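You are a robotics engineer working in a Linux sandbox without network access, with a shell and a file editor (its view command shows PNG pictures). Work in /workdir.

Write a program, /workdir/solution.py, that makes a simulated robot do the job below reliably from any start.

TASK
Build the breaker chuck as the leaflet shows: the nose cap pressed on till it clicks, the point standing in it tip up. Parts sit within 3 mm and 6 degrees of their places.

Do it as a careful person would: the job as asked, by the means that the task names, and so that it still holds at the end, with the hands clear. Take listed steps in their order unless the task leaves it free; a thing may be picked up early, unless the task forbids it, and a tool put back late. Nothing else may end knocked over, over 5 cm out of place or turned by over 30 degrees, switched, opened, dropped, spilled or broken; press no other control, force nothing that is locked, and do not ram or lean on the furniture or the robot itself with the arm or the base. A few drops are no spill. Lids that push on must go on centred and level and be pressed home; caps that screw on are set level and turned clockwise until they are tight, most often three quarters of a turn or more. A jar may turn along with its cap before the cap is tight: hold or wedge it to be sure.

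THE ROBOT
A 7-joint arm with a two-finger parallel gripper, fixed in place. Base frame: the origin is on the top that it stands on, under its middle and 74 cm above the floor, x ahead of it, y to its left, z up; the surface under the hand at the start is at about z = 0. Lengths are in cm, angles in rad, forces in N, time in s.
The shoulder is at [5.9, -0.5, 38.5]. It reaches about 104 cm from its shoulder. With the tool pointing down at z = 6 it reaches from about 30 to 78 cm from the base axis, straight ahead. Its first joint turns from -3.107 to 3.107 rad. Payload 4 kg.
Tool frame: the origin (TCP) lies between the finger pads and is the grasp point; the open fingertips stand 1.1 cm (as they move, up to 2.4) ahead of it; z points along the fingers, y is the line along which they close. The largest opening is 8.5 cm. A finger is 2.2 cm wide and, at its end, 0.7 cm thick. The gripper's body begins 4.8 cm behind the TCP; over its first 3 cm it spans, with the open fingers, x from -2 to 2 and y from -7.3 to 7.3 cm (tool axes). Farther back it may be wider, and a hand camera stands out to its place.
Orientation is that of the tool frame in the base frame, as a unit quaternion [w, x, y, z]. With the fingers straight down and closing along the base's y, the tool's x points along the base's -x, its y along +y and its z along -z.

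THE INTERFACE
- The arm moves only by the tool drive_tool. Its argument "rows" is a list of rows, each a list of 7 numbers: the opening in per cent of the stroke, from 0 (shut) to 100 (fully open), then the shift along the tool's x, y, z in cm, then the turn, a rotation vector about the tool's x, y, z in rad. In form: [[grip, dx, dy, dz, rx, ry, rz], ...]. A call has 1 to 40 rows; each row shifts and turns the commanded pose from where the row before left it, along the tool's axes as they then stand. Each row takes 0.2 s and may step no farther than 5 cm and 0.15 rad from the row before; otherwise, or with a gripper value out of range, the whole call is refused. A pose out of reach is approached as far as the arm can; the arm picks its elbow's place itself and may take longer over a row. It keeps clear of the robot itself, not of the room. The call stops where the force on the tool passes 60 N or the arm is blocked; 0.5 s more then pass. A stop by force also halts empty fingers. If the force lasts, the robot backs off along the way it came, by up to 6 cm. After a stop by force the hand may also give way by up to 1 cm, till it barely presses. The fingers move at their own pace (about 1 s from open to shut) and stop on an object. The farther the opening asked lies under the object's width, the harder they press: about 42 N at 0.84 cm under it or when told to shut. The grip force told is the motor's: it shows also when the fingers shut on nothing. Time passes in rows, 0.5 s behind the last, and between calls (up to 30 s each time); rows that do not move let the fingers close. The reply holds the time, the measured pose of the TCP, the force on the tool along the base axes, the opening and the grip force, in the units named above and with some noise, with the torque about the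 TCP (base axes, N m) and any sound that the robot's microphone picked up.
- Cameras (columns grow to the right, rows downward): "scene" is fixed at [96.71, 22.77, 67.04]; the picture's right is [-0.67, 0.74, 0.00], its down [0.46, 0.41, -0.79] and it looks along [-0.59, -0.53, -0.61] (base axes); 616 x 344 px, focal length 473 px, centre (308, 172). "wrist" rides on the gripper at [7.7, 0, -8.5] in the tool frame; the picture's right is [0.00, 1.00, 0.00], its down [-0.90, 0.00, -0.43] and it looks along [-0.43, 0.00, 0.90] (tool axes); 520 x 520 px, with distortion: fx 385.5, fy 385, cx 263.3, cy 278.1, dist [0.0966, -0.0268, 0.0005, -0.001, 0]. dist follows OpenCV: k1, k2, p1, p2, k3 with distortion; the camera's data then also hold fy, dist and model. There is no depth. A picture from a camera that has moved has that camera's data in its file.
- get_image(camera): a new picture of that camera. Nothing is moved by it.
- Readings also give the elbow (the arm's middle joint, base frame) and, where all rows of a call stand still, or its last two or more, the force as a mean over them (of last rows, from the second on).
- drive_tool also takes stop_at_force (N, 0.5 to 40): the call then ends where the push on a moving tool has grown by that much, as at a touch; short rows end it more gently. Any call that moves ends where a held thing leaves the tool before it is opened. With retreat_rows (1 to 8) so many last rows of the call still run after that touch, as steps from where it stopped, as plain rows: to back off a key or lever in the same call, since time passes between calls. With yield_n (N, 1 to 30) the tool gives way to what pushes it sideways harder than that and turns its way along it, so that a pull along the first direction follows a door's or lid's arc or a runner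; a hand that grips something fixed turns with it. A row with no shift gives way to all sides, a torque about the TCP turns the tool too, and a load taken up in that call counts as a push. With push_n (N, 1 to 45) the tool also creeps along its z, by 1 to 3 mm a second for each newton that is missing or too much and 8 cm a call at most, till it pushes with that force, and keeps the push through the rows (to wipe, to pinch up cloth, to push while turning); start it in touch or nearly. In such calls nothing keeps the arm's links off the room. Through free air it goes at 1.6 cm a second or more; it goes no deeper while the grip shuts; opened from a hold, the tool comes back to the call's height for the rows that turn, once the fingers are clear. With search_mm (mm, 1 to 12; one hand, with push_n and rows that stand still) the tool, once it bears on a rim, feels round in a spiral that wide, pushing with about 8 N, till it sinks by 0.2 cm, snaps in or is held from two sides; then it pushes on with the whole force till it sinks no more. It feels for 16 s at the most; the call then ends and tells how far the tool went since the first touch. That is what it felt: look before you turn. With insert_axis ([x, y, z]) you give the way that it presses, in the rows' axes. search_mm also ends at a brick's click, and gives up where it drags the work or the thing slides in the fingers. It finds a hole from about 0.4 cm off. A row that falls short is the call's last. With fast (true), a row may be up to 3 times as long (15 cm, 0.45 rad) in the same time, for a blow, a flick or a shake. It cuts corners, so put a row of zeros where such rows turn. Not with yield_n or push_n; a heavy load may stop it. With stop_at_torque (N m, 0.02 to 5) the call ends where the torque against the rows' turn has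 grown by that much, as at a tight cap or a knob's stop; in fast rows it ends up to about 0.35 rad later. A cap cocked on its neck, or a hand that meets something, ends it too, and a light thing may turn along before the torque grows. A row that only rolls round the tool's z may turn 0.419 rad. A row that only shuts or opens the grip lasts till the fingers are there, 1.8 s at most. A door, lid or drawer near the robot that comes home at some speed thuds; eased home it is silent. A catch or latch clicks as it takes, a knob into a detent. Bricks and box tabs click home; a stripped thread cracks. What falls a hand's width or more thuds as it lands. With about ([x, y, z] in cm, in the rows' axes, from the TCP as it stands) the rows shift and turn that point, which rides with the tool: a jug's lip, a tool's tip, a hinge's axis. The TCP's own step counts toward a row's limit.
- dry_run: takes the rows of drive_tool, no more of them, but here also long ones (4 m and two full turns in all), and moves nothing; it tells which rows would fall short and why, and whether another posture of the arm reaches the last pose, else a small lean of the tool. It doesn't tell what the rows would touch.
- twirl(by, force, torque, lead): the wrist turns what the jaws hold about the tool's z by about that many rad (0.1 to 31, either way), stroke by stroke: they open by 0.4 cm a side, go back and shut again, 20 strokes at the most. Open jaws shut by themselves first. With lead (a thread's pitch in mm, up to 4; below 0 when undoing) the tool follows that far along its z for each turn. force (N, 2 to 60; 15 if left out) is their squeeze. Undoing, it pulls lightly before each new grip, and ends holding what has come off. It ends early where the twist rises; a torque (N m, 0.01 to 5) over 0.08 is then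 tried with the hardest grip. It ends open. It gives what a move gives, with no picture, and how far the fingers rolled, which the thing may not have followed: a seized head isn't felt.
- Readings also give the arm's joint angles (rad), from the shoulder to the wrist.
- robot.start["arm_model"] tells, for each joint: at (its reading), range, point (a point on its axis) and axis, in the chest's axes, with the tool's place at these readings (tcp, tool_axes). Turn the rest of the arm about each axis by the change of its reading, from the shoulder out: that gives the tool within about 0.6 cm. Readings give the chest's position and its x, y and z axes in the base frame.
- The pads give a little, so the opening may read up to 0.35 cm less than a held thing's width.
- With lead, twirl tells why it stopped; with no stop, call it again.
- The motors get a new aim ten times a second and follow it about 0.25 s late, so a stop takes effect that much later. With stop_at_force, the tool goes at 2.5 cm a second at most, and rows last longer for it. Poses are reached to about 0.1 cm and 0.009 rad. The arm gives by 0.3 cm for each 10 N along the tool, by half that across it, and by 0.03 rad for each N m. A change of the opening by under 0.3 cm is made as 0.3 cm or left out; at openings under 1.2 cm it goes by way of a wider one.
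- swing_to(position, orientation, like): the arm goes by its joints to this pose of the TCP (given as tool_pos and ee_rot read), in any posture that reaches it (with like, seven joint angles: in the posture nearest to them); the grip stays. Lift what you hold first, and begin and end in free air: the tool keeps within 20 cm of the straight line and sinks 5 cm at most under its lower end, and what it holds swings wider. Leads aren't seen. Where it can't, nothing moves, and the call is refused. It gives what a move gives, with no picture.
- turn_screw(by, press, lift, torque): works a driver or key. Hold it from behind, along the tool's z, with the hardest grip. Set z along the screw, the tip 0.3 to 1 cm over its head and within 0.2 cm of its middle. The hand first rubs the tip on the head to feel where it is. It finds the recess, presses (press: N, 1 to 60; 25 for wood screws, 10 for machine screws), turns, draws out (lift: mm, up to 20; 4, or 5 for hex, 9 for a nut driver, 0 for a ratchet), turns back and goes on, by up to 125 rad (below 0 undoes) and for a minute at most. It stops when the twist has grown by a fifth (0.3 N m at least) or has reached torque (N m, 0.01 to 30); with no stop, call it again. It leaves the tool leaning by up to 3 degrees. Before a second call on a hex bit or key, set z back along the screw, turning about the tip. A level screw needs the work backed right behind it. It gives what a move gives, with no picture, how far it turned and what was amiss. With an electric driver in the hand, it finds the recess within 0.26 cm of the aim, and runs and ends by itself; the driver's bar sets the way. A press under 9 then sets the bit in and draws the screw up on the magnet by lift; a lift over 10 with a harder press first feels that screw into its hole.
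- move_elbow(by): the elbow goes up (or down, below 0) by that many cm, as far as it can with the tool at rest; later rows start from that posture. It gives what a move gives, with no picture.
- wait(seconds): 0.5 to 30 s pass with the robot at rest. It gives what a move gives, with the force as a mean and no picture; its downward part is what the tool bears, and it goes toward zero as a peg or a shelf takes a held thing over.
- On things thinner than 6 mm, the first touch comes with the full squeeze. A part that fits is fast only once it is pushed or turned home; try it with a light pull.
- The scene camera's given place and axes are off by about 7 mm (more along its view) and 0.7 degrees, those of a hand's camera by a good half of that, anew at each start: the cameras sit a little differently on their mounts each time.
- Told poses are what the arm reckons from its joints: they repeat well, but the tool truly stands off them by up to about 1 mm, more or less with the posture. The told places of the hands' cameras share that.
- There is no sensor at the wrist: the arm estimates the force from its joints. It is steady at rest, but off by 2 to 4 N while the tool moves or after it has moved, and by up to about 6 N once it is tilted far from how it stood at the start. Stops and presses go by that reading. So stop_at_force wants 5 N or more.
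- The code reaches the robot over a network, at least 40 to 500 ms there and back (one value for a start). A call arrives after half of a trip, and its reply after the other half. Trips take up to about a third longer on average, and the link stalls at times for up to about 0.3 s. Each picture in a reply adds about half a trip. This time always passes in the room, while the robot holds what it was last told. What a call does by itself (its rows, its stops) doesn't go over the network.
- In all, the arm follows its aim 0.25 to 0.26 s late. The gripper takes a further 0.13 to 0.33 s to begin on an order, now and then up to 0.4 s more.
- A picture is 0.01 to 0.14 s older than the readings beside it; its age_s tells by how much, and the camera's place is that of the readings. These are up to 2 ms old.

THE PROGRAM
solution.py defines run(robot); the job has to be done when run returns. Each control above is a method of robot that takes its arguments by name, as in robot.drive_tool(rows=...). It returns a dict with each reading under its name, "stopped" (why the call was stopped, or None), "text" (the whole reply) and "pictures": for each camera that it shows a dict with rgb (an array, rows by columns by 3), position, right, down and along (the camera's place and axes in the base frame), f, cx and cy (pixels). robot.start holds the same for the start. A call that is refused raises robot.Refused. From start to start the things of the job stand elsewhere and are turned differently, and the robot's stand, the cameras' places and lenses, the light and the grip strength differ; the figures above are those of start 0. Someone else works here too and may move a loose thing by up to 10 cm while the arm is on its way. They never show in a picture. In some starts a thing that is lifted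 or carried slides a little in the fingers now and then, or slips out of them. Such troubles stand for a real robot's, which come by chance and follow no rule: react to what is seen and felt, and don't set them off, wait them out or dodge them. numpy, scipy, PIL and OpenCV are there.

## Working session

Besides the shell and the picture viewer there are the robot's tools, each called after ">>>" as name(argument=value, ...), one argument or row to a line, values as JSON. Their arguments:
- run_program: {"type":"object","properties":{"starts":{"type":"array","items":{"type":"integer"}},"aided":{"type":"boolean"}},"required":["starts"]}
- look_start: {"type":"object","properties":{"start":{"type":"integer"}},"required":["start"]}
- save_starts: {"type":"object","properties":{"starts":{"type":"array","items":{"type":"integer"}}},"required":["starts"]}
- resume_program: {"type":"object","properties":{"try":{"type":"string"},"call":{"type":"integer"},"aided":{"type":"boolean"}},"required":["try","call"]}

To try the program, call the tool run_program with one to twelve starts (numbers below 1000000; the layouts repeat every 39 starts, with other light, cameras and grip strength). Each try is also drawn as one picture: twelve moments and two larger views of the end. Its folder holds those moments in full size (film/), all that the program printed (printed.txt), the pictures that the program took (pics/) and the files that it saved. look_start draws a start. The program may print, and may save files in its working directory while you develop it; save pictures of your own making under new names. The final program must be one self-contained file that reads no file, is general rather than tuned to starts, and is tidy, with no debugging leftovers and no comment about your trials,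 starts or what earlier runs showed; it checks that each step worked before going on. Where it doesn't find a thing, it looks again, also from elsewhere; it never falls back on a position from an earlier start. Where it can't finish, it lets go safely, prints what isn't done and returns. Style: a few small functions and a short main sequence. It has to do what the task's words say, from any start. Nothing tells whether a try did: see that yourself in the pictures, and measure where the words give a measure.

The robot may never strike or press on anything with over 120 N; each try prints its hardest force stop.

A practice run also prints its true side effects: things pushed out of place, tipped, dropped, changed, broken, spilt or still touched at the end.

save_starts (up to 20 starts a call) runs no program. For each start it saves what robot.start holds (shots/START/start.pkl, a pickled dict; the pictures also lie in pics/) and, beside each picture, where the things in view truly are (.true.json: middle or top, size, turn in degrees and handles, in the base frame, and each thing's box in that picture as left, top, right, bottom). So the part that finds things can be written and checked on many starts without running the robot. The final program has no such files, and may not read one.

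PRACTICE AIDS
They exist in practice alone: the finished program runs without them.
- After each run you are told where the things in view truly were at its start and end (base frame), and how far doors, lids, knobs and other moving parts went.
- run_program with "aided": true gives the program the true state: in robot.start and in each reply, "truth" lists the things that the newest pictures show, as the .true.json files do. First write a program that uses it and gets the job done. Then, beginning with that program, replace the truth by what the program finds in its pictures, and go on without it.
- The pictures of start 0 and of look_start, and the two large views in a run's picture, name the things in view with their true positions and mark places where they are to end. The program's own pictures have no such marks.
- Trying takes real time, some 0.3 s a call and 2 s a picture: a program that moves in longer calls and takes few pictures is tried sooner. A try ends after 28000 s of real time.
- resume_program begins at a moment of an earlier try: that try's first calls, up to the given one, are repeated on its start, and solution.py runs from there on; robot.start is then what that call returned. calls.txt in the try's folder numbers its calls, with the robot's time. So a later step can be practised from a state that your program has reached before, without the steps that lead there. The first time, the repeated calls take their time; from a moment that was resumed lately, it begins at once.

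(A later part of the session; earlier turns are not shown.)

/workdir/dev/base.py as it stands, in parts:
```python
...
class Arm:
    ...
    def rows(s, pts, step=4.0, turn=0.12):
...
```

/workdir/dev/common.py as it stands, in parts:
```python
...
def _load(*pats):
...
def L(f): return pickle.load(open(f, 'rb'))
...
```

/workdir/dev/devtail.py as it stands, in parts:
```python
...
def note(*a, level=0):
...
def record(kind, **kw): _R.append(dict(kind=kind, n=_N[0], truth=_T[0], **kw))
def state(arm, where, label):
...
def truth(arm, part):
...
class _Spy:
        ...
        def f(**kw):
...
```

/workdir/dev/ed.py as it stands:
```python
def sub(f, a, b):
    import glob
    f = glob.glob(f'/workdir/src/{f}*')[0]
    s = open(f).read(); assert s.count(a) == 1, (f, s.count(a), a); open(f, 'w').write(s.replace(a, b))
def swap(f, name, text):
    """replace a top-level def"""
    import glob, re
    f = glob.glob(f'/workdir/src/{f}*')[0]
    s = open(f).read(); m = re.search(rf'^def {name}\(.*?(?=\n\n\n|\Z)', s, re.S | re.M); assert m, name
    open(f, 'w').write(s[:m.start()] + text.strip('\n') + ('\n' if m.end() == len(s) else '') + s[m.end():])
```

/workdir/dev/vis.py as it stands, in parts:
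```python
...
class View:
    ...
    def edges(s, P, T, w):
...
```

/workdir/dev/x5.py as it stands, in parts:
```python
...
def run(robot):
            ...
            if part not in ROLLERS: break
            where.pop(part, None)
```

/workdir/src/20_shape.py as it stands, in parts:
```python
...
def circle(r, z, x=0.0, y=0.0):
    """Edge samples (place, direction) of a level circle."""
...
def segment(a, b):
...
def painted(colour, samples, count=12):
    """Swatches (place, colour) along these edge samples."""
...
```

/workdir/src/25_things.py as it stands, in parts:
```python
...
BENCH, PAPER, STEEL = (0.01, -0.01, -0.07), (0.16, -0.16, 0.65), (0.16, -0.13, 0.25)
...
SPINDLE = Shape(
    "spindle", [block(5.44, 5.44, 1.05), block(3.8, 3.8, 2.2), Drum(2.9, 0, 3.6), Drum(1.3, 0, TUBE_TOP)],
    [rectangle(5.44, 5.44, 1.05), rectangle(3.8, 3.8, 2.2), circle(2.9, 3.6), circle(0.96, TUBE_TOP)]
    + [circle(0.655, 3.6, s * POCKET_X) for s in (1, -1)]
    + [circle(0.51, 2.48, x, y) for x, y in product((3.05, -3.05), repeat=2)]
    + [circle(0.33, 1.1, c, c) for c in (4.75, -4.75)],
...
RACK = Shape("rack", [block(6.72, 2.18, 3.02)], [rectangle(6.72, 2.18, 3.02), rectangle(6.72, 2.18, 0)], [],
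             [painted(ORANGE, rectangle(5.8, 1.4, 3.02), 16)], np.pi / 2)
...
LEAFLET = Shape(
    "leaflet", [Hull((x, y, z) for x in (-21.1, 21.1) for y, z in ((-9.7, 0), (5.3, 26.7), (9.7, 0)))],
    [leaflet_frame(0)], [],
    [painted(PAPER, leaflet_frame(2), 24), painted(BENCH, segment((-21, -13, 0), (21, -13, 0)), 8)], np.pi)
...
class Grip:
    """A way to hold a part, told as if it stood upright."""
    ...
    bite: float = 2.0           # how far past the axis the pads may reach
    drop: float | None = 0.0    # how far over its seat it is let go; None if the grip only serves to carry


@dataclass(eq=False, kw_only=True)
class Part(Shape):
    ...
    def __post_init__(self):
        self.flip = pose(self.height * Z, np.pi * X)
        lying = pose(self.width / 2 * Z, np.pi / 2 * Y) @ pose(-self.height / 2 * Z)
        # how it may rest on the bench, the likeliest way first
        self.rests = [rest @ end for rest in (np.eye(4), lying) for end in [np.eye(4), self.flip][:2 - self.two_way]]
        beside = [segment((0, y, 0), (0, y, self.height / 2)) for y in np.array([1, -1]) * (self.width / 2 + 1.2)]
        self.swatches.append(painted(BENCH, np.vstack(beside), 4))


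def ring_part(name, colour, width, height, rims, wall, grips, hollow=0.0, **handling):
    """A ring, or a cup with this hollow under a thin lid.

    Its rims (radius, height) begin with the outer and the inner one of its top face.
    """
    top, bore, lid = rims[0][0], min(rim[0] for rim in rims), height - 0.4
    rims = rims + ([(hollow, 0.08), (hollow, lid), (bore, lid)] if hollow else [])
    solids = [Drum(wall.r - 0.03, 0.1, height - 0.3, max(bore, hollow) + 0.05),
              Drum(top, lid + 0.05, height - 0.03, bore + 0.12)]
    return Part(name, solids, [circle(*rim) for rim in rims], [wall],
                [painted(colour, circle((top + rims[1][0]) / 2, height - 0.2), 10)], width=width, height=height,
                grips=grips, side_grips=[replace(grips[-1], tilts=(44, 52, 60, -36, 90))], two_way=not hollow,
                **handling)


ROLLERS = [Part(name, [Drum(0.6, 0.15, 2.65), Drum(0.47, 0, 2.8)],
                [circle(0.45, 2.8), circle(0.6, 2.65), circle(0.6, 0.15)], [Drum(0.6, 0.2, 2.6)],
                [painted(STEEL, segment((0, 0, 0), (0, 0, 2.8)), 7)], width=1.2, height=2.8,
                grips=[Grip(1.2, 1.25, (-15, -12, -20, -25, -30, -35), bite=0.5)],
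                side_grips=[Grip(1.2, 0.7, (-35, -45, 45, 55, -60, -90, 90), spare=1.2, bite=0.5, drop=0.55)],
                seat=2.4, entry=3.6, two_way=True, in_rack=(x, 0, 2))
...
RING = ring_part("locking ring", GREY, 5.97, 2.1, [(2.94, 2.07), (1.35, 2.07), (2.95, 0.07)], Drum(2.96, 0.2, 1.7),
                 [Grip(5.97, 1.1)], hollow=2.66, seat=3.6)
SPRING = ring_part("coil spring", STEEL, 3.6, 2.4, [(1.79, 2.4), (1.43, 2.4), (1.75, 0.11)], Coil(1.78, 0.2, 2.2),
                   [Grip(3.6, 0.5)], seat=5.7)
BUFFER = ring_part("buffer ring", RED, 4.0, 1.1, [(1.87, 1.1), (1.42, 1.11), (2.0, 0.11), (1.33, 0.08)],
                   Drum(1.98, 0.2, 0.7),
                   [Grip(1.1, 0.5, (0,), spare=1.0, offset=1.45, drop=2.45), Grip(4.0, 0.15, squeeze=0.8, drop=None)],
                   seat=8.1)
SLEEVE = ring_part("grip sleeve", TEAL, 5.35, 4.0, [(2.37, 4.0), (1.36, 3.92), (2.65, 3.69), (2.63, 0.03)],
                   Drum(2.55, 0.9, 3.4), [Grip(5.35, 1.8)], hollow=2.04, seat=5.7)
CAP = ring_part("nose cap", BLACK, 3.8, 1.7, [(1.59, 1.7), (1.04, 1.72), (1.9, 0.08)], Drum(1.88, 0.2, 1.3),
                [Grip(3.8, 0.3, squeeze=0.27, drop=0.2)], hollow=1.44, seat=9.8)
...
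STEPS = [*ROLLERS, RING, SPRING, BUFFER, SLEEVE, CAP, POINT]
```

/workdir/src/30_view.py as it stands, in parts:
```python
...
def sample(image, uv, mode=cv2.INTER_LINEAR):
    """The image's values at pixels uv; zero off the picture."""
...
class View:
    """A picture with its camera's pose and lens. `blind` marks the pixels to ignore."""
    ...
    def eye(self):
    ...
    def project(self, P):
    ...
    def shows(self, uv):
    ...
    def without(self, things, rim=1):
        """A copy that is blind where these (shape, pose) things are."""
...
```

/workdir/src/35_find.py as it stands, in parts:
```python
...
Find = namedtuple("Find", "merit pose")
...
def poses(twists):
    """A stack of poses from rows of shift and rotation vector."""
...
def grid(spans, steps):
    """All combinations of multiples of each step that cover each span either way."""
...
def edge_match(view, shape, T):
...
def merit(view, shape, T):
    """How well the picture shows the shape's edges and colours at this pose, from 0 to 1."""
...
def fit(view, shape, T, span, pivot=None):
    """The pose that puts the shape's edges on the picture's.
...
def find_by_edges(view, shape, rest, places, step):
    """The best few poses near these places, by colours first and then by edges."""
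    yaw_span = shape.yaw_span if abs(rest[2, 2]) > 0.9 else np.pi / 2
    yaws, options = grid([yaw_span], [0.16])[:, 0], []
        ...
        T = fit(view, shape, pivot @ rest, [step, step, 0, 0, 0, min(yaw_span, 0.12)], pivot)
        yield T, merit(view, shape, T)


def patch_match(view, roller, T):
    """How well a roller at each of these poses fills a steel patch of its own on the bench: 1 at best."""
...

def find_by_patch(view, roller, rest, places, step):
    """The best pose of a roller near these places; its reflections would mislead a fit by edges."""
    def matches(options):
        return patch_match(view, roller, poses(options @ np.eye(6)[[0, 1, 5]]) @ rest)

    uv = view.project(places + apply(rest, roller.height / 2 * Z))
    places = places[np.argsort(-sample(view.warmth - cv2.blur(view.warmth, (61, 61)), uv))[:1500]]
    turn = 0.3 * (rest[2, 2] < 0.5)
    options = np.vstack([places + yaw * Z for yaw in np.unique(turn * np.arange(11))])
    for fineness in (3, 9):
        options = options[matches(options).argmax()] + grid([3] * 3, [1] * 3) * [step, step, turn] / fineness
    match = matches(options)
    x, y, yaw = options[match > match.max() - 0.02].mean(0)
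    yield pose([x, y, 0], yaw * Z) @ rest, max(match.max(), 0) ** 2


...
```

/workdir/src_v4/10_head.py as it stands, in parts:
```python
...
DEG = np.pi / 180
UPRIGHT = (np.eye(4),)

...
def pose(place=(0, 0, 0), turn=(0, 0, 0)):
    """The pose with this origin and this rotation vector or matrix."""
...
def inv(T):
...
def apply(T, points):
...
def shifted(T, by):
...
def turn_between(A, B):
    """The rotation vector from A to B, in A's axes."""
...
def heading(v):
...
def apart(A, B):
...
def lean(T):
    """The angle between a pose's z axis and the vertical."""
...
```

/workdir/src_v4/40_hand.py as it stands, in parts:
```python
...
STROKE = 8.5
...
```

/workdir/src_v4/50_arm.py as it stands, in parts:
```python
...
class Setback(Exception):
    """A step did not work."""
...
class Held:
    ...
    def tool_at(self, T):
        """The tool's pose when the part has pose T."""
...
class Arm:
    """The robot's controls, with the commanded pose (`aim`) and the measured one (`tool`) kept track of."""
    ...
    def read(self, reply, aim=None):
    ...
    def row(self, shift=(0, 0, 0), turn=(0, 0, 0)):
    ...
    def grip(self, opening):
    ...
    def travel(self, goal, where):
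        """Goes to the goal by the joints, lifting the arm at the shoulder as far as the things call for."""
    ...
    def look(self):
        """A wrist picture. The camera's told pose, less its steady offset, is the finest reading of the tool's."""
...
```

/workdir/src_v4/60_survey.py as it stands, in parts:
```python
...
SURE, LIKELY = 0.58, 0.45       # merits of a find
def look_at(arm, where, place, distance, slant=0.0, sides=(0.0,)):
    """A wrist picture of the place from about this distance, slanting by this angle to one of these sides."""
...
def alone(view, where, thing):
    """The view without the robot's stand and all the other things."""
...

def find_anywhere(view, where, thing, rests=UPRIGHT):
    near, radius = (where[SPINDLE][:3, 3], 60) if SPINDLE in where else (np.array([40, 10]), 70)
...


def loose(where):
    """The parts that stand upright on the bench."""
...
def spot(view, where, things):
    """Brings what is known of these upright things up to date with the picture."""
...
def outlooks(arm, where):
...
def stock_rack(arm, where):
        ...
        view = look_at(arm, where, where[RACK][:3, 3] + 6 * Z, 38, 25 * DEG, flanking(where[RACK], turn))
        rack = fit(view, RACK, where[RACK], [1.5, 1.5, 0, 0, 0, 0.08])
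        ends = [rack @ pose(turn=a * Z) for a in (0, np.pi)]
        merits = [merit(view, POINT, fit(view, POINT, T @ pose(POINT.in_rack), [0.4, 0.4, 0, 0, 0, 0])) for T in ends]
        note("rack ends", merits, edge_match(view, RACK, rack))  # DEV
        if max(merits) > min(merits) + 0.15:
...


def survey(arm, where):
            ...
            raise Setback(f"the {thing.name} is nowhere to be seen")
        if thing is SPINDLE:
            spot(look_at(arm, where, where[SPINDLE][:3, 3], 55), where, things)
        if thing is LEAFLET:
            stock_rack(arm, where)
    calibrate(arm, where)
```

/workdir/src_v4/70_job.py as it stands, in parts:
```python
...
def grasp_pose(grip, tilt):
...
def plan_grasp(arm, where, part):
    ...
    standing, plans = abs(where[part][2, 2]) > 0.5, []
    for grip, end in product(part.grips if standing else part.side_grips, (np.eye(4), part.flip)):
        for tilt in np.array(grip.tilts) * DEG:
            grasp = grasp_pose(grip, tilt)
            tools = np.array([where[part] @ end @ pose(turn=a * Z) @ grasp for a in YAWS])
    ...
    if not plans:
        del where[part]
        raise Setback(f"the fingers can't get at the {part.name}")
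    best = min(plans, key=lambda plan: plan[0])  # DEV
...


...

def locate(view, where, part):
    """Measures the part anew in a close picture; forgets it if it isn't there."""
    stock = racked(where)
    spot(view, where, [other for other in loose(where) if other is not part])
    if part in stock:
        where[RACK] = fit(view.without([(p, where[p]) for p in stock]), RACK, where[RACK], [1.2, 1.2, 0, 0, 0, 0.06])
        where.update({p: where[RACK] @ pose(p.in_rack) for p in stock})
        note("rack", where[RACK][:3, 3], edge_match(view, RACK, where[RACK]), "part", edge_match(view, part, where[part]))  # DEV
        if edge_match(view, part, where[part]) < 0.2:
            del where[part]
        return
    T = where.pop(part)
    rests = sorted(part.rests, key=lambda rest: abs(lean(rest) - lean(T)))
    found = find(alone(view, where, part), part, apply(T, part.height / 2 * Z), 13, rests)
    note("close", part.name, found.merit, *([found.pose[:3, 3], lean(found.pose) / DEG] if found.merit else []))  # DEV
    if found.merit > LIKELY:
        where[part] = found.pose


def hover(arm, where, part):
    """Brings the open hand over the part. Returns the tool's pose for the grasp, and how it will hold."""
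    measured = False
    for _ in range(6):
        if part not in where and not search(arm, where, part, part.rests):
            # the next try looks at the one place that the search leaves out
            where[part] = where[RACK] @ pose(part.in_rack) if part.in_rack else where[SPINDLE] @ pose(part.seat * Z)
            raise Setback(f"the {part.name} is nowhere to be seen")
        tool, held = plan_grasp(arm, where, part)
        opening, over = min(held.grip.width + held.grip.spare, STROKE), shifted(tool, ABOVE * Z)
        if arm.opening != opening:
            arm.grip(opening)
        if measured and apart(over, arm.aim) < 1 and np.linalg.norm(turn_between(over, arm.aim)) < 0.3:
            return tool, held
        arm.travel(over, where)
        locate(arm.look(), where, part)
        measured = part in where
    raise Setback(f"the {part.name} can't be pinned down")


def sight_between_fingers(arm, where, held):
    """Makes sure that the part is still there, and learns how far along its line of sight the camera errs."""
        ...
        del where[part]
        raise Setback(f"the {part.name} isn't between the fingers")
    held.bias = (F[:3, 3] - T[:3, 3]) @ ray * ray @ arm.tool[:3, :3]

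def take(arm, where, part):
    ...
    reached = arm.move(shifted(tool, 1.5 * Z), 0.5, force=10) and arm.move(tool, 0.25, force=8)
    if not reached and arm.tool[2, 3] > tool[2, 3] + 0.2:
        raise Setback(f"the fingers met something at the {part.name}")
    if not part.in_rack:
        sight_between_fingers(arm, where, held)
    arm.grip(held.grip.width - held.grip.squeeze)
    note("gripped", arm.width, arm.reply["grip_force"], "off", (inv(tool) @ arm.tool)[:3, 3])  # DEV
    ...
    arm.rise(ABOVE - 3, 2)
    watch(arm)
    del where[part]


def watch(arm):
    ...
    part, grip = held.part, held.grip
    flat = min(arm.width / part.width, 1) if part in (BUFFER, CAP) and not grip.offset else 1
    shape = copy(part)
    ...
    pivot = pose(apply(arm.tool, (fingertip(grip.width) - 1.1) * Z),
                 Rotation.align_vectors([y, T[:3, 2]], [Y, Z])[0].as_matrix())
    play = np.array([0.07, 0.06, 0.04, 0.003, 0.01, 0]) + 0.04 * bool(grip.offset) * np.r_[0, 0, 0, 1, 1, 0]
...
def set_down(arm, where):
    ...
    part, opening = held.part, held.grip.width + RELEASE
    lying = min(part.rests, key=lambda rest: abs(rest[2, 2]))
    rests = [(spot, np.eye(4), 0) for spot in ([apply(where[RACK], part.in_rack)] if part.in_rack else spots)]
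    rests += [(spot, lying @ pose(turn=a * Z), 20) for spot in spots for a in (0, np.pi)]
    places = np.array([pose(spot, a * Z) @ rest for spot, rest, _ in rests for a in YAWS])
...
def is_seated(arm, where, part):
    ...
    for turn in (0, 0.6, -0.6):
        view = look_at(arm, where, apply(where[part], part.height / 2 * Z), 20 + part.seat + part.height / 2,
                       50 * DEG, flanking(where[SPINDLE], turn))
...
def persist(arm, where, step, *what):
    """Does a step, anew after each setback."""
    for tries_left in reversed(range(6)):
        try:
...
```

```bash
cd /workdir && python - <<'E'
exec(open('/workdir/dev/ed.py').read())
sub('10','UPRIGHT = (np.eye(4),)','UPRIGHT = np.eye(4)')
# ---- things
sub('25','''None if the grip only serves to carry
''','''None if the grip only serves to carry
    endwise: bool = False       # the pads are on its ends; `low` is then told as if it lay on its side
''')
sub('25','''        lying = pose(self.width / 2 * Z, np.pi / 2 * Y) @ pose(-self.height / 2 * Z)
        # how it may rest on the bench, the likeliest way first
        self.rests = [rest @ end for rest in (np.eye(4), lying) for end in [np.eye(4), self.flip][:2 - self.two_way]]
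''','''        # how it may rest on the bench, and how it may lean on something
        tips = (0, 90) if self.two_way else (0, 90, -90, 180)
        self.rests = [self.tipped(a) for a in tips]
        self.leans = [self.tipped(a + b) for a in tips[::3] for b in (-30, -15, 15, 30) if not self.in_rack]
''')
sub('25','''        self.swatches.append(painted(BENCH, np.vstack(beside), 4))
''','''        self.swatches.append(painted(BENCH, np.vstack(beside), 4))

    def middle(self, T):
        return apply(T, self.height / 2 * Z)

    def tipped(self, degrees):
        """Its pose on the bench when it is tipped by this angle."""
        turn = pose(turn=degrees * DEG * Y)
        rise = np.abs(turn[2, [0, 2]]) @ [self.width, self.height] / 2
        return shifted(turn, rise * Z - self.middle(turn))

    def frame(self, grip):
        """The frame in which the grip is told, in the part's own."""
        return pose([-self.width / 2, 0, self.height / 2], np.c_[Y, Z, X]) if grip.endwise else UPRIGHT
''')
sub('25','''    return Part(name, solids,''','''    side_grips = [replace(grips[-1], tilts=(44, 52, 60, -36, 90)),
                  Grip(height, width - 1.6, (0,), grips[0].squeeze, drop=None, endwise=True)]
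    return Part(name, solids,''')
sub('25','''side_grips=[replace(grips[-1], tilts=(44, 52, 60, -36, 90))], two_way=not hollow,
                **handling)''','''side_grips=side_grips, two_way=not hollow, **handling)''')
sub('25','''[painted(STEEL, segment((0, 0, 0), (0, 0, 2.8)), 7)]''','''[painted(STEEL, circle(0.25, 2.8), 7)]''')
sub('25','''spare=1.2, bite=0.5, drop=0.55)],''','''spare=1.2, bite=0.5, drop=0.55),
                            Grip(2.8, 0.15, (0, 12, -12), spare=1.4, bite=0.3, drop=None, endwise=True)],''')
# ---- find
sub('35','> 0.9 else np.pi / 2','> 0.99 else np.pi / 2')
swap('35','find_by_patch','''
def find_by_patch(view, roller, rest, places, step):
    """The best pose of a lying roller near these places; its reflections would mislead a fit by edges."""
    def matches(options):
        return patch_match(view, roller, poses(options @ np.eye(6)[[0, 1, 5]]) @ rest)

    uv = view.project(places + roller.middle(rest))
    places = places[np.argsort(-sample(view.warmth - cv2.blur(view.warmth, (61, 61)), uv))[:1500]]
    options = np.vstack([places + yaw * Z for yaw in 0.3 * np.arange(11)])
    for fineness in (3, 9):
        options = options[matches(options).argmax()] + grid([3] * 3, [1] * 3) * [step, step, 0.3] / fineness
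    match = matches(options)
    x, y, yaw = options[match > match.max() - 0.02].mean(0)
    yield Find(max(match.max(), 0) ** 2, pose([x, y, 0], yaw * Z) @ rest)
''')
sub('35','yield T, merit(view, shape, T)','yield Find(merit(view, shape, T), T)')
swap('35','find','''
def find(view, shape, near, radius, rest=UPRIGHT):
    """The best pose within the radius of a shape that rests on the bench like this, and its merit."""
    step = max(shape.size / 9, 0.3)
    places = grid([radius] * 2, [step] * 2)
    places = np.c_[places[np.hypot(*places.T) < radius + step] + near[:2]] @ np.eye(2, 3)
    places = places[view.shows(view.project(places))]
    way = find_by_patch if shape in ROLLERS and lean(rest) > 1 else find_by_edges
    return best_of(way(view, shape, rest, places, step) if len(places) else [])
''')
swap('35','better','''
def best_of(finds):
    return max([Find(0.0, None), *finds], key=lambda found: found.merit)
''')
# ---- survey
swap('60','find_anywhere','''
def find_anywhere(view, where, thing, rests=(UPRIGHT,)):
    near, radius = (where[SPINDLE][:3, 3], 60) if SPINDLE in where else (np.array([40, 10]), 70)
    found = best_of(find(alone(view, where, thing), thing, near, radius, rest) for rest in rests)
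    note("spot", thing.name, found.merit, *([found.pose[:3, 3], lean(found.pose) / DEG] if found.merit else []), level=1)  # DEV
    return Find(found.merit + 0.15 * (thing is SPINDLE), found.pose)
''')
swap('60','search','''
def inspect(arm, where, part, T):
    """Looks closely from two sides at what may be the part at this pose. Returns the pose that suits both best."""
    views = []
    for side in heading(T[:3, 2]) + np.array([0, np.pi]):
        with suppress(Setback):
            view = look_at(arm, {**where, part: T}, part.middle(T), 17 + 2 * part.size, 28 * DEG, [side])
            views.append(alone(view, where, part))
    finds = [[find(view, part, part.middle(T), 7, rest) for view in views] for rest in part.rests + part.leans]
    record("inspect", part=part.name, where={k.name: v for k, v in where.items()}, T=T, views=[(v.camera, np.packbits(v.blind)) for v in views])  # DEV
    note("inspect", part.name, *[np.array([f.merit for f in pair]) for pair in finds], truth(arm, part)[:34])  # DEV
    return best_of(max(finds, key=lambda pair: sum(found.merit for found in pair)))


def search(arm, where, thing):
    """Looks from place to place until the thing is found and noted. False if it isn't."""
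    best, inspected = best_of([]), []
    for view in outlooks(arm, where):
        found = find_anywhere(view.without(inspected, 4), where, thing, getattr(thing, "rests", [UPRIGHT]))
        if thing in STEPS and found.merit > 0.35:
            inspected.append((thing, found.pose))
            found = inspect(arm, where, thing, found.pose)
        best = best_of([best, found])
        if best.merit > SURE:
            break
    if best.merit > LIKELY:
        where[thing] = best.pose
    return thing in where
''')
sub('60','''        rack = fit(view, RACK, where[RACK], [1.5, 1.5, 0, 0, 0, 0.08])
        ends = [rack @ pose(turn=a * Z) for a in (0, np.pi)]
''','''        rack = find(view, RACK, where[RACK][:3, 3], 7)
        if rack.merit < LIKELY:
            continue
        ends = [rack.pose @ pose(turn=a * Z) for a in (0, np.pi)]
''')
sub('60','merits, edge_match(view, RACK, rack))','merits, rack.merit, rack.pose[:3, 3] - where[RACK][:3, 3])')
sub('60','''        if thing is SPINDLE:
            spot(look_at(arm, where, where[SPINDLE][:3, 3], 55), where, things)
''','''        if thing is SPINDLE:
            # the scene camera errs for all things much as it does for the spindle
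            view, before = look_at(arm, where, where[SPINDLE][:3, 3], 55), dict(where)
            spot(view, where, [SPINDLE])
            error = before[SPINDLE][:3, 3] - where[SPINDLE][:3, 3]
            where.update({other: shifted(T, -error) for other, T in before.items() if other is not SPINDLE})
            spot(view, where, things[1:])
''')
# ---- job
sub('70','grasp = grasp_pose(grip, tilt)','grasp = part.frame(grip) @ grasp_pose(grip, tilt)')
swap('70','locate','''
def locate(view, where, part):
    """Measures the part anew in a close picture. False if it isn't there or rests in another way."""
    stock = racked(where)
    spot(view, where, [other for other in loose(where) if other is not part])
    if part in stock:
        where[RACK] = fit(view.without([(p, where[p]) for p in stock]), RACK, where[RACK], [1.2, 1.2, 0, 0, 0, 0.06])
        where.update({p: where[RACK] @ pose(p.in_rack) for p in stock})
        note("rack", where[RACK][:3, 3], edge_match(view, RACK, where[RACK]), "part", edge_match(view, part, where[part]))  # DEV
        return edge_match(view, part, where[part]) > 0.2
    view, middle = alone(view, where, part), part.middle(where[part])
    as_known = shifted(where[part], -middle * [1, 1, 0])
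    found, *rivals = [find(view, part, middle, 13, rest) for rest in [as_known, *part.rests]]
    note("close", part.name, found.merit, *([found.pose[:3, 3], lean(found.pose) / DEG] if found.merit else []), [f.merit for f in rivals])  # DEV
    where[part] = found.pose
    return found.merit > max(LIKELY - 0.05, best_of(rivals).merit - 0.12)
''')
swap('70','hover','''
def hover(arm, where, part):
    """Brings the open hand over the part. Returns the tool's pose for the grasp, and how it will hold."""
    if part not in where and not search(arm, where, part):
        # the next try looks at the one place that the search leaves out
        where[part] = where[RACK] @ pose(part.in_rack) if part.in_rack else where[SPINDLE] @ pose(part.seat * Z)
        raise Setback(f"the {part.name} is nowhere to be seen")
    for looks in range(5):
        tool, held = plan_grasp(arm, where, part)
        opening, over = min(held.grip.width + held.grip.spare, STROKE), shifted(tool, ABOVE * Z)
        if arm.opening != opening:
            arm.grip(opening)
        if looks and apart(over, arm.aim) < 1 and np.linalg.norm(turn_between(over, arm.aim)) < 0.3:
            return tool, held
        arm.travel(over, where)
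        if not locate(arm.look(), where, part):
            break
    del where[part]
    raise Setback(f"the {part.name} isn't where it was thought to be")
''')
sub('70','''    if not reached and arm.tool[2, 3] > tool[2, 3] + 0.2:
        raise Setback(f"the fingers met something at the {part.name}")
    if not part.in_rack:
        sight_between_fingers(arm, where, held)
''','''    if part not in racked(where):
        del where[part]
    if not reached:
        short = arm.tool[2, 3] - tool[2, 3]
        if short > 0.8:
            raise Setback(f"the fingers met something at the {part.name}")
        held.pose = inv(shifted(tool, short * Z)) @ tool @ held.pose
    if not part.in_rack:
        sight_between_fingers(arm, held)
''')
sub('70','''        del where[part]
        raise Setback(f"the fingers missed''','''        where.pop(part, None)
        raise Setback(f"the fingers missed''')
sub('70','''    watch(arm)
    del where[part]
''','''    watch(arm)
    where.pop(part, None)
''')
sub('70','def sight_between_fingers(arm, where, held):','def sight_between_fingers(arm, held):')
sub('70','''        del where[part]
        raise Setback(f"the {part.name} isn't between''','''        raise Setback(f"the {part.name} isn't between''')
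sub('70','if part in (BUFFER, CAP) and not grip.offset else 1','if part in (BUFFER, CAP) and grip.width == part.width else 1')
sub('70','align_vectors([y, T[:3, 2]], [Y, Z])','align_vectors([y, (T @ part.frame(grip))[:3, 2]], [Y, Z])')
sub('70','''    lying = min(part.rests, key=lambda rest: abs(rest[2, 2]))
''','')
sub('70','(spot, np.eye(4), 0) for spot','(spot, UPRIGHT, 0) for spot')
sub('70','(spot, lying @ pose(turn=a * Z), 20)','(spot, part.tipped(90) @ pose(turn=a * Z), 20)')
sub('70','look_at(arm, where, apply(where[part], part.height / 2 * Z), 20','look_at(arm, where, part.middle(where[part]), 20')
sub('70','reversed(range(6))','reversed(range(10))')
sub('70','(np.eye(4), part.flip)','(UPRIGHT, part.flip)')
E
grep -n "better(" src/*.py; python dev/build.py; cat > dev/g6.py <<'E'
"""margins of the true upright rest in close pictures"""
from common import *
import collections
exec(_load()); note = record = lambda *a, **k: None
np.set_printoptions(precision=2, suppress=True, linewidth=250)
things = {t.name: t for t in [SPINDLE, RACK, LEAFLET, *STEPS]}; A=collections.defaultdict(list)
for d, kind, p, cam, blind, items in L('dev/looks.pkl'):
    v = View(p); v.camera, v.blind = cam, blind
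    for k, T in items:
        t=things[k]
        if t in STEPS and kind=='close': A[k].append([find(v,t,T[:3,3],5,r).merit for r in t.rests+t.leans[1:3]])
        if t in STEPS and kind!='close': A[k+' '+kind].append([merit(v,t,T)]*2)
for k,a in sorted(A.items()):
    a=np.array(a); print(k,len(a),'own',np.percentile(a[:,0],[0,20,50]),'worst margin',(a[:,:1]-a[:,1:]).min(0))
E
python dev/g6.py
```

```text
1432 lines
buffer ring 17 own [0.75 0.8  0.91] worst margin [ 0.19 -0.02 -0.04]
buffer ring over 16 own [0.89 0.94 0.95] worst margin [0.]
buffer ring scene 17 own [0.68 0.81 0.88] worst margin [0.]
coil spring 19 own [0.56 0.77 0.82] worst margin [ 0.25 -0.04 -0.01]
coil spring over 18 own [0.68 0.79 0.83] worst margin [0.]
coil spring scene 15 own [0.3  0.63 0.71] worst margin [0.]
grip sleeve 16 own [0.64 0.68 0.73] worst margin [ 0.24  0.24  0.2  -0.01  0.  ]
grip sleeve over 14 own [0.6  0.73 0.79] worst margin [0.]
grip sleeve scene 19 own [0.6  0.72 0.78] worst margin [0.]
locking ring 19 own [0.63 0.74 0.79] worst margin [0.18 0.17 0.22 0.05 0.05]
locking ring over 15 own [0.73 0.78 0.8 ] worst margin [0.]
locking ring scene 19 own [0.63 0.75 0.8 ] worst margin [0.]
nose cap 15 own [0.73 0.81 0.83] worst margin [ 0.18  0.18  0.13  0.01 -0.  ]
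nose cap over 15 own [0.67 0.86 0.88] worst margin [0.]
nose cap scene 18 own [0.55 0.7  0.76] worst margin [0.]
```

```bash
cd /workdir && python - <<'E'
exec(open('/workdir/dev/ed.py').read())
swap('60','inspect','''
def inspect(arm, where, part, T):
    """Looks closely from two sides at what may be the part at this pose. Returns the find that suits both best."""
    def agreement(finds):
        middles = [part.middle(found.pose) for found in finds if found.merit]
        gap = np.linalg.norm(middles[0] - middles[1]) if len(middles) == 2 else 1
        return sum(found.merit for found in finds) - 0.3 * min(gap, 1)

    views = []
    for side in heading(T[:3, 2]) + np.array([0, np.pi]):
        with suppress(Setback):
            view = look_at(arm, {**where, part: T}, part.middle(T), 17 + 2 * part.size, 28 * DEG, [side])
            views.append(alone(view, where, part))
    finds = [[find(view, part, part.middle(T), 7, rest) for view in views] for rest in part.rests + part.leans]
    record("inspect", part=part.name, where={k.name: v for k, v in where.items()}, T=T, views=[(v.camera, np.packbits(v.blind)) for v in views])  # DEV
    note("inspect", part.name, [agreement(pair) for pair in finds], [f.merit for f in max(finds, key=agreement)], truth(arm, part)[:34])  # DEV
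    return best_of(max(finds, key=agreement))
''')
E
cat > dev/x6.py <<'E'
def run(robot):
    global put_in
    arm, where = Arm(robot), {}
    persist(arm, where, survey); state(arm, where, 'surveyed')
    rng = np.random.default_rng(int(abs(robot.start['tool_pos'][0]) * 1000 + robot.start['pictures']['wrist']['rgb'].mean() * 100))
    real, dropped = put_in, set()
    def put_in(arm, where, seat):
        held = arm.held; part = held.part
        if part in dropped: return real(arm, where, seat)
        dropped.add(part)
        goal = held.tool_at(seat)[:3, 3] + (part.entry - part.seat + 0.6 + (9.5 if part in ROLLERS else 3.5)) * Z
        way = goal - arm.aim[:3, 3]; n = int(np.linalg.norm(way) / 3.5) + 1
        k = rng.integers(0, max(n - 2, 1)); rows = []
        for i in range(min(n, k + 3)):
            if i == k: arm.opening = min(held.grip.width + 2.5, STROKE)
            rows.append(arm.row(way / n @ arm.aim[:3, :3]))
        arm.held = None
        arm.read(robot.drive_tool(rows=rows)); arm.rise(4); arm.look(); robot.get_image(camera='scene')
        note('DROPPED', part.name[-6:], truth(arm, part)[5:32], level=-1)
        raise Setback('x')
    def limited(step, *what):
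        for i in range(5):
            try: return step(arm, where, *what) or True
            except Setback as why:
                if str(why) != 'x': note(' -', str(why)[:60], level=-1)
                state(arm, where, 'setback'); back_off(arm, where)
        note('FAILED', *[p.name for p in what], level=-1)
        if arm.held: set_down(arm, where)
        for p in what: where.pop(p, None)
    skip = ()
    for part in STEPS:
        arm.heard = ''
        if part in skip: continue
        ok = limited(install, part)
        if ok and part is CAP: ok = limited(press_cap)
        if not ok and part in (RING, SPRING, BUFFER): skip = {RING: (SPRING, BUFFER, SLEEVE), SPRING: (BUFFER,), BUFFER: ()}[part]
E
python dev/build.py dev/x6.py
```

```text
1473 lines
```

>>> run_program(
  starts=[4,7,12,16,21,29],
  aided=true,
)

```text
start 4: the program ran to its end; ended at 3628 s after 1334 calls; force stops 2, the hardest at 60 N; side effects: ch point on the floor; picture: runs/023_start4/film.png
truly, at the start (base frame, cm): locking roller middle [36.0, 7.3, 3.4], turned -36.0 degrees; locking roller middle [39.4, 4.8, 3.4], turned -36.0 degrees; locking ring middle [77.2, -26.2, 1.1], turned 35.0 degrees; coil spring middle [63.9, -4.3, 1.2], turned 151.0 degrees; buffer ring middle [39.7, -19.9, 0.6], turned 159.0 degrees; grip sleeve middle [54.5, 5.1, 2.0], turned 127.0 degrees; short breaker point middle [32.3, 10.0, 8.4], turned -36.0 degrees; rubber nose cap middle [33.4, -2.8, 0.9], turned 5.0 degrees; chuck leaflet middle [69.2, 16.1, 13.3], turned -42.0 degrees
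truly, at the end (base frame, cm): locking roller middle [36.0, 6.9, 3.6], turned 43.0 degrees; locking ring middle [48.9, -7.0, 4.7], turned 38.0 degrees; grip sleeve middle [49.0, -7.0, 7.7], turned 58.0 degrees; rubber nose cap middle [48.9, -7.0, 10.7], turned 157.0 degrees; chuck leaflet middle [69.2, 16.1, 13.3], turned -42.0 degrees
[32] DROPPED roller [40.2, -0.5, 0.6] tilt 90 i
[82] DROPPED roller [36.0, 6.9, 3.6] tilt 90 in
[144] REFUSED [-0.4   0.78  0.01  2.11  0.26  0.67  0.17] [-1.16 -0.21  0.    2.13 -0.04  0.96  0.13]
[167]  - the second locking roller is nowhere to be seen
[170]  - the second locking roller isn't where it was thought to be
[263] REFUSED [ 0.12  0.71 -0.01  2.1   0.19  0.58  0.22] [-1.16 -0.21  0.    2.13 -0.04  0.96  0.13]
[300]  - the second locking roller isn't where it was thought to be
[374] REFUSED [-0.46  0.69  0.    2.21  0.52  0.45  0.49] [-1.16 -0.21  0.    2.13 -0.04  0.96  0.13]
[408]  - the second locking roller isn't where it was thought to be
[409] FAILED second locking roller
[424] DROPPED g ring [73.4, -16.5, 1.1] tilt 0 i
[473] DROPPED spring [61.4, -7.2, 1.2] tilt 0 in
[526] DROPPED r ring [47.8, -7.6, 18.7] tilt 2 i
[613] REFUSED [-1.93  0.68  0.04  2.32 -0.54  0.57 -0.13] [-1.16 -0.21  0.    2.13 -0.04  0.96  0.13]
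[689] DROPPED sleeve [58.9, 9.8, 3.2] tilt 35 in
[757] REFUSED [-0.04  0.02  0.22  2.16 -0.08  0.81 -0.11] [-1.16 -0.21  0.    2.13 -0.04  0.96  0.13]
[783]  - the grip sleeve isn't where it was thought to be
[841] DROPPED se cap [36.7, -2.2, 1.9] tilt 90 i
[900] DROPPED point 
[996] REFUSED [-1.02  0.07  0.04  2.13 -0.12  0.93  1.4 ] [-1.16 -0.21  0.    2.13 -0.04  0.96  0.13]
[1027]  - the fingers can't get at the point
[1121] REFUSED [-0.95  0.07  0.11  2.13 -0.12  0.92  1.41] [-1.16 -0.21  0.    2.13 -0.04  0.96  0.13]
[1156]  - the fingers can't get at the point
[1243] REFUSED [-0.84  0.43  0.03  2.03 -0.04  0.77 -0.14] [-1.16 -0.21  0.    2.13 -0.04  0.96  0.13]
[1288]  - the point isn't where it was thought to be
[1326]  - the fingers can't get at the point
[1326] FAILED point
calls 1326 cpu 401

start 7: the program ran to its end; ended at 1405 s after 665 calls; force stops 0; side effects: none; picture: runs/023_start7/film.png
truly, at the start (base frame, cm): locking roller middle [56.8, 41.8, 3.4], turned -126.0 degrees; locking roller middle [54.3, 38.4, 3.4], turned -126.0 degrees; locking ring middle [47.0, 16.9, 1.1], turned -122.0 degrees; coil spring middle [36.5, 2.8, 1.2], turned -84.0 degrees; buffer ring middle [55.7, 27.2, 0.6], turned 129.0 degrees; grip sleeve middle [26.1, 29.5, 2.0], turned 90.0 degrees; short breaker point middle [59.5, 45.5, 8.4], turned -126.0 degrees; rubber nose cap middle [48.0, 46.8, 0.9], turned -69.0 degrees; chuck leaflet middle [64.2, 7.8, 13.3], turned -129.0 degrees
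truly, at the end (base frame, cm): locking roller middle [56.2, 39.6, 3.6], turned -84.0 degrees; locking ring middle [42.4, 28.9, 4.7], turned -108.0 degrees; grip sleeve middle [42.5, 28.9, 7.7], turned 108.0 degrees; short breaker point middle [42.5, 28.9, 14.0], turned 5.0 degrees; rubber nose cap middle [42.5, 28.9, 10.7], turned -76.0 degrees
[35] DROPPED roller [48.3, 34.6, 0.6] tilt 90 i
[107] DROPPED roller [54.5, 39.7, 4.4] tilt 0 in
[181] REFUSED [ 1.37  0.01 -0.05  2.   -0.09  0.7   0.2 ] [ 1.59  0.35 -0.03  2.06 -0.22  0.62  1.46]
[182] REFUSED [ 1.43  0.37 -0.23  2.05 -0.09  0.62  1.33] [ 1.8   0.69  0.    2.13 -0.35  0.54  2.71]
[228]  - the second locking roller is nowhere to be seen
[232]  - the second locking roller isn't where it was thought to be
[342]  - the second locking roller is nowhere to be seen
[347]  - the second locking roller isn't where it was thought to be
[348] FAILED second locking roller
[363] DROPPED g ring [46.0, 20.7, 1.6] tilt 11 i
[414] DROPPED spring [38.2, 9.8, 1.2] tilt 0 in 
[465] DROPPED r ring [55.2, 26.2, 0.6] tilt 0 in
[516] DROPPED sleeve [26.3, 36.9, 2.7] tilt 90 i
[575] DROPPED se cap [47.1, 43.6, 0.9] tilt 0 in
[628] DROPPED point [44.5, 48.2, 0.9] tilt 90 i
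calls 663 cpu 115

start 12: the program ran to its end; ended at 264 s after 112 calls; force stops 0; side effects: ch roller0 is still touched; picture: runs/023_start12/film.png
truly, at the start (base frame, cm): locking roller middle [34.5, 26.3, 3.4], turned 9.0 degrees; locking ring middle [61.4, 18.4, 1.1], turned -89.0 degrees; coil spring middle [40.3, 17.3, 1.2], turned 178.0 degrees; buffer ring middle [44.6, 36.2, 0.6], turned -87.0 degrees; grip sleeve middle [73.7, 13.3, 2.0], turned -152.0 degrees; short breaker point middle [25.8, 24.9, 8.4], turned 9.0 degrees; rubber nose cap middle [61.2, 30.5, 0.9], turned -171.0 degrees
truly, at the end (base frame, cm): locking roller middle [43.9, 31.0, 13.7], turned 117.0 degrees; locking roller middle [47.5, 24.3, 3.8], turned -70.0 degrees; locking ring middle [61.4, 18.4, 1.1], turned -89.0 degrees; coil spring middle [40.3, 17.3, 1.2], turned 178.0 degrees; buffer ring middle [44.6, 36.2, 0.6], turned -87.0 degrees; grip sleeve middle [73.7, 13.3, 2.0], turned -152.0 degrees; short breaker point middle [25.8, 24.9, 8.4], turned 9.0 degrees; rubber nose cap middle [61.2, 30.5, 0.9], turned -171.0 degrees; chuck leaflet middle [42.4, 54.3, 13.3], turned 7.0 degrees
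[33] DROPPED roller [40.7, 27.5, 0.6] tilt 90 i
[83] DROPPED roller [43.8, 31.0, 0.6] tilt 90 i
[107]  - there is no room to put the second locking roller down
[109]  - there is no room to put the second locking roller down
[110]  - there is no room to put the second locking roller down
[111]  - there is no room to put the second locking roller down
[112] FAILED second locking roller
[112] Traceback (most recent call last):
  File "solution.py", line 1470, in run
    try: _run(_Spy(robot))
         ~~~~^^^^^^^^^^^^^
  File "solution.py", line 1462, in run
    ok = limited(install, part)
  File "solution.py", line 1456, in limited
    if arm.held: set_down(arm, where)
                 ~~~~~~~~^^^^^^^^^^^^
  File "solution.py", line 1220, in set_down
    raise Setback(f"there is no room to put the {part.name} down")
<run_path>.Setback: there is no room to put the second locking roller down

calls 112 cpu 21

start 16: the program ran to its end; ended at 1307 s after 635 calls; force stops 0; side effects: none; picture: runs/023_start16/film.png
truly, at the start (base frame, cm): locking ring middle [55.8, 39.6, 1.1], turned -18.0 degrees; coil spring middle [58.1, 21.1, 1.2], turned -61.0 degrees; buffer ring middle [76.2, 41.7, 0.6], turned -7.0 degrees; grip sleeve middle [64.5, 40.1, 2.0], turned -167.0 degrees; short breaker point middle [25.8, 29.9, 8.4], turned 9.0 degrees; rubber nose cap middle [70.2, 21.1, 0.9], turned -150.0 degrees; chuck leaflet middle [44.1, 58.8, 13.3], turned 11.0 degrees; circuit board middle [-15.4, 33.5, 0.7], turned 12.0 degrees
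truly, at the end (base frame, cm): locking ring middle [49.5, 29.7, 4.7], turned -27.0 degrees; grip sleeve middle [49.5, 29.7, 7.7], turned -148.0 degrees; short breaker point middle [49.5, 29.6, 14.0], turned -69.0 degrees; rubber nose cap middle [49.5, 29.6, 10.7], turned 52.0 degrees
[32] DROPPED roller [46.7, 39.0, 0.6] tilt 90 i
[53]  - there is no free way
[99] DROPPED roller [51.5, 29.9, 3.8] tilt 0 in
[121] REFUSED [ 1.05  0.8   0.02  2.07  1.33  0.5  -2.57] [ 0.54  0.74  0.01  2.12  0.82  0.09 -1.32]
[173] DROPPED g ring [54.3, 37.2, 1.6] tilt 11 i
[231] DROPPED spring [58.0, 13.4, 1.8] tilt 90 i
[301] DROPPED r ring [53.2, 22.5, 17.5] tilt 2 i
[383] DROPPED sleeve [62.7, 34.0, 2.0] tilt 180 
[476] DROPPED se cap [60.4, 27.0, 0.9] tilt 180 
[509]  - the nose cap isn't where it was thought to be
[584] DROPPED point [35.6, 44.6, 0.9] tilt 90 i
[598]  - the fingers can't get at the point
calls 634 cpu 136

start 21: the program ran to its end; ended at 2699 s after 1131 calls; force stops 1, the hardest at 60 N; side effects: none; picture: runs/023_start21/film.png
truly, at the start (base frame, cm): locking roller middle [35.3, 30.6, 3.4], turned 9.0 degrees; locking roller middle [39.5, 31.3, 3.4], turned 9.0 degrees; locking ring middle [35.0, 39.6, 1.1], turned 33.0 degrees; coil spring middle [74.8, 22.3, 1.2], turned 86.0 degrees; buffer ring middle [45.6, 33.7, 0.6], turned -49.0 degrees; grip sleeve middle [88.0, 34.4, 2.0], turned 139.0 degrees; short breaker point middle [30.8, 29.9, 8.4], turned 9.0 degrees; rubber nose cap middle [56.5, 16.7, 0.9], turned -127.0 degrees; chuck leaflet middle [44.3, 59.6, 13.3], turned 5.0 degrees
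truly, at the end (base frame, cm): locking roller middle [40.8, 30.4, 4.4], turned 9.0 degrees; locking ring middle [54.5, 29.7, 4.7], turned -3.0 degrees; coil spring middle [54.5, 29.6, 6.9], turned 150.0 degrees; buffer ring middle [54.5, 29.6, 8.7], turned -155.0 degrees; grip sleeve middle [70.9, 12.3, 2.7], turned 75.0 degrees; short breaker point middle [39.3, 29.7, 11.0], turned 35.0 degrees; rubber nose cap middle [54.5, 29.6, 10.7], turned -107.0 degrees; chuck leaflet middle [44.3, 59.6, 13.3], turned 5.0 degrees
[32] DROPPED roller [48.9, 37.1, 0.6] tilt 90 i
[85] DROPPED roller [40.8, 30.4, 4.4] tilt 0 in
[117]  - the second locking roller isn't where it was thought to be
[234]  - the second locking roller isn't where it was thought to be
[250]  - the second locking roller isn't where it was thought to be
[304]  - the second locking roller isn't where it was thought to be
[305] FAILED second locking roller
[320] DROPPED g ring [40.3, 36.8, 1.1] tilt 0 in
[359]  - the coil spring isn't where it was thought to be
[388] DROPPED spring [62.4, 27.4, 1.8] tilt 90 i
[442] DROPPED r ring [43.7, 33.5, 0.6] tilt 180 
[505] DROPPED sleeve [70.9, 12.3, 2.7] tilt 90 i
[519]  - the grip sleeve isn't where it was thought to be
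[534]  - the grip sleeve isn't where it was thought to be
[548]  - the grip sleeve isn't where it was thought to be
[562]  - the grip sleeve isn't where it was thought to be
[563] FAILED grip sleeve
[579] DROPPED se cap [56.1, 18.9, 0.9] tilt 0 in
[631] DROPPED point [39.3, 29.7, 11.0] tilt 0 i
[655] REFUSED [ 1.33  0.3  -0.02  2.25 -0.21  0.66 -0.05] [ 1.4   0.3   0.    2.23 -0.29  0.71  1.1 ]
[656] REFUSED [ 1.1   0.33 -0.36  2.22 -0.12  0.68  0.91] [ 1.44  0.3   0.    2.22 -0.36  0.75  2.24]
[757]  - the fingers can't get at the point
[880]  - the fingers can't get at the point
[1008]  - the point isn't where it was thought to be
[1129]  - the fingers can't get at the point
[1129] FAILED point
calls 1129 cpu 296

start 29: the program ran to its end; ended at 2286 s after 905 calls; force stops 0; side effects: none; picture: runs/023_start29/film.png
truly, at the start (base frame, cm): locking roller middle [35.3, 30.6, 3.4], turned 9.0 degrees; locking roller middle [39.5, 31.3, 3.4], turned 9.0 degrees; locking ring middle [73.3, 23.2, 1.1], turned -99.0 degrees; coil spring middle [84.4, 46.0, 1.2], turned 87.0 degrees; buffer ring middle [72.2, 33.4, 0.6], turned 169.0 degrees; grip sleeve middle [43.2, 40.3, 2.0], turned 42.0 degrees; short breaker point middle [30.8, 29.9, 8.4], turned 9.0 degrees; rubber nose cap middle [25.5, 21.6, 0.9], turned -108.0 degrees
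truly, at the end (base frame, cm): locking roller middle [32.6, 28.8, 3.6], turned -129.0 degrees; locking ring middle [54.5, 29.6, 4.7], turned -122.0 degrees; coil spring middle [54.5, 29.6, 6.9], turned 103.0 degrees; buffer ring middle [54.5, 29.6, 8.7], turned 8.0 degrees; grip sleeve middle [49.3, 47.8, 2.7], turned -138.0 degrees; short breaker point middle [36.6, 49.0, 0.9], turned -102.0 degrees; rubber nose cap middle [54.5, 29.6, 10.7], turned 167.0 degrees; chuck leaflet middle [55.8, 60.0, 13.3], turned 0.0 degrees
[32] DROPPED roller [45.2, 32.0, 0.6] tilt 90 i
[100] DROPPED roller [44.1, 32.3, 0.6] tilt 90 i
[146]  - the second locking roller isn't where it was thought to be
[257]  - the second locking roller isn't where it was thought to be
[352]  - the second locking roller isn't where it was thought to be
[454]  - the second locking roller isn't where it was thought to be
[455] FAILED second locking roller
[470] DROPPED g ring [66.0, 29.5, 1.1] tilt 0 in
[519] DROPPED spring [66.2, 35.0, 1.2] tilt 0 in
[569] DROPPED r ring [71.3, 29.3, 0.6] tilt 0 in
[620] DROPPED sleeve [49.3, 47.8, 2.7] tilt 90 i
[634]  - the grip sleeve isn't where it was thought to be
[648]  - the grip sleeve isn't where it was thought to be
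[662]  - the grip sleeve isn't where it was thought to be
[677]  - the grip sleeve isn't where it was thought to be
[678] FAILED grip sleeve
[695] DROPPED se cap [32.0, 23.3, 0.9] tilt 0 in
[754] DROPPED point [39.9, 30.0, 11.0] tilt 0 i
[875]  - the point isn't where it was thought to be
[887]  - the fingers can't get at the point
[896]  - the fingers can't get at the point
[905]  - the fingers can't get at the point
[905] FAILED point
calls 905 cpu 203
```

```bash
cd /workdir && for s in 4 21; do grep -n -B7 -A2 "STOP.*\(60\|force limit\|blocked\)" runs/023_start$s/log.txt | grep -v refresh | cut -c1-210; echo; done; grep -h STOP runs/023_*/log.txt | sed 's/\[[0-9]*\] //; s/[0-9.]\+/N/g' | sort | uniq -c
```

```text
242-[221] travel [68.46 20.38 39.07] cost 0.0 lifts 0.0 0.0 1 q [ 0.33  0.55  0.    1.25  0.03  0.9  -0.08]
244-[223] spot second locking roller 0.39 [52.23 48.18 -0.  ] 0.0
245-[223] look [52.23 48.18  1.4 ] [45. 45.  1.] 0.45
246-[223] travel [47.84 43.79  9.08] cost 0.75 lifts 0.0 0.5 3 q [ 0.82  0.97  0.    2.04 -0.04 -0.66  0.01]
247-[227] look [52.23 48.18  1.4 ] [45.  5.  1.] 0.12
248-[227] travel [52.35 48.31 11.27] cost 0.0 lifts 0.0 0.0 2 q [ 0.8   1.08  0.    1.02  0.    0.95 -0.02]
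249:[229] STOP the arm was blocked (hand on something outside); the commanded pose is now the measured one
250-[229] inspect second locking roller [-0.09 -0.21] [0.21] TRUE [36.0, 6.9, 3.6] tilt 90 in t
251-[230] spot second locking roller 0.35 [52.51  2.   -0.  ] 0.0
--
361-[338] inspect second locking roller [-0.3 -0.3] [] TRUE [50.5, -8.1, 3.8] tilt 0 in t
362-[338] look [71.34 21.15  0.  ] [15. 25.  1.] 0.11
363-[338] travel [68.46 20.38 39.07] cost 0.0 lifts 0.0 0.0 1 q [ 0.33  0.55  0.    1.25  0.03  0.9  -0.08]
365-[340] spot second locking roller 0.41 [51.93 48.38  0.  ] 0.0
366-[340] look [51.93 48.38  1.4 ] [-165.   -5.    1.] 0.31
367-[340] travel [50.11 47.89 11.09] cost 0.45 lifts 0.0 0.3 4 q [0.85 1.06 0.   1.1  0.06 0.92 2.52]
368:[343] STOP the force on the tool passed its limit at 60 N (the readings are from after the stop); the commanded pose is n
369-[343] look [51.93 48.38  1.4 ] [15. -5.  1.] 0.11
370-[343] travel [53.75 48.87 11.09] cost 0.0 lifts 0.0 0.0 2 q [ 0.78  1.29  0.    0.56 -0.04  1.38 -0.5 ]
371:[344] STOP the force on the tool passed its limit at 60 N (the readings are from after the stop); the commanded pose is n
372-[344] inspect second locking roller [-0.3 -0.3] [] TRUE [36.0, 6.9, 3.6] tilt 90 in t
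373-[345] spot second locking roller 0.35 [52.5  2.  -0. ] 0.0

619-[711] look [22.09 45.2   0.  ] [75. 25.  1.] 0.12
620-[711] travel [21.32 42.32 39.07] cost 0.0 lifts 0.0 0.0 2 q [ 1.18  0.08  0.    1.92 -0.08  0.7   0.17]
621-[714] spot point 0.43 [23.34 68.17  0.9 ] 90.0
622-[714] look [22.86 60.18  0.9 ] [-75.  -5.   1.] 0.41
623-[714] travel [25.02 52.13 21.57] cost 0.0 lifts 0.0 0.0 3 q [ 1.19  0.71  0.    1.47 -0.07  0.9  -2.46]
624-[718] look [22.86 60.18  0.9 ] [90.   5.   1.2] 1.18
625-[718] travel [22.86 67.11 28.88] cost 0.9 lifts 0.0 0.3 4 q [ 1.31  0.99  0.    0.64 -0.02  1.43  0.26]
626:[722] STOP the force on the tool passed its limit at 60 N (the readings are from after the stop); the commanded pose is n
627-[722] inspect point [-0.09  0.04  0.04 -0.06] [0.34] TRUE [39.3, 29.7, 11.0] tilt 0 in 
628-[722] look [22.09 13.96  0.  ] [-45.  25.   1.] 0.36

      8 STOP stopped in row N: the force on the tool changed by as much as was asked; the commanded pose now lies on the r
      2 STOP stopped in row N: the force on the tool changed by as much as was asked; the commanded pose now lies on the ro
      1 STOP the arm was blocked (hand on something outside); the commanded pose is now the measured one
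      3 STOP the force on the tool passed its limit at N N (the readings are from after the stop); the commanded pose is n
```

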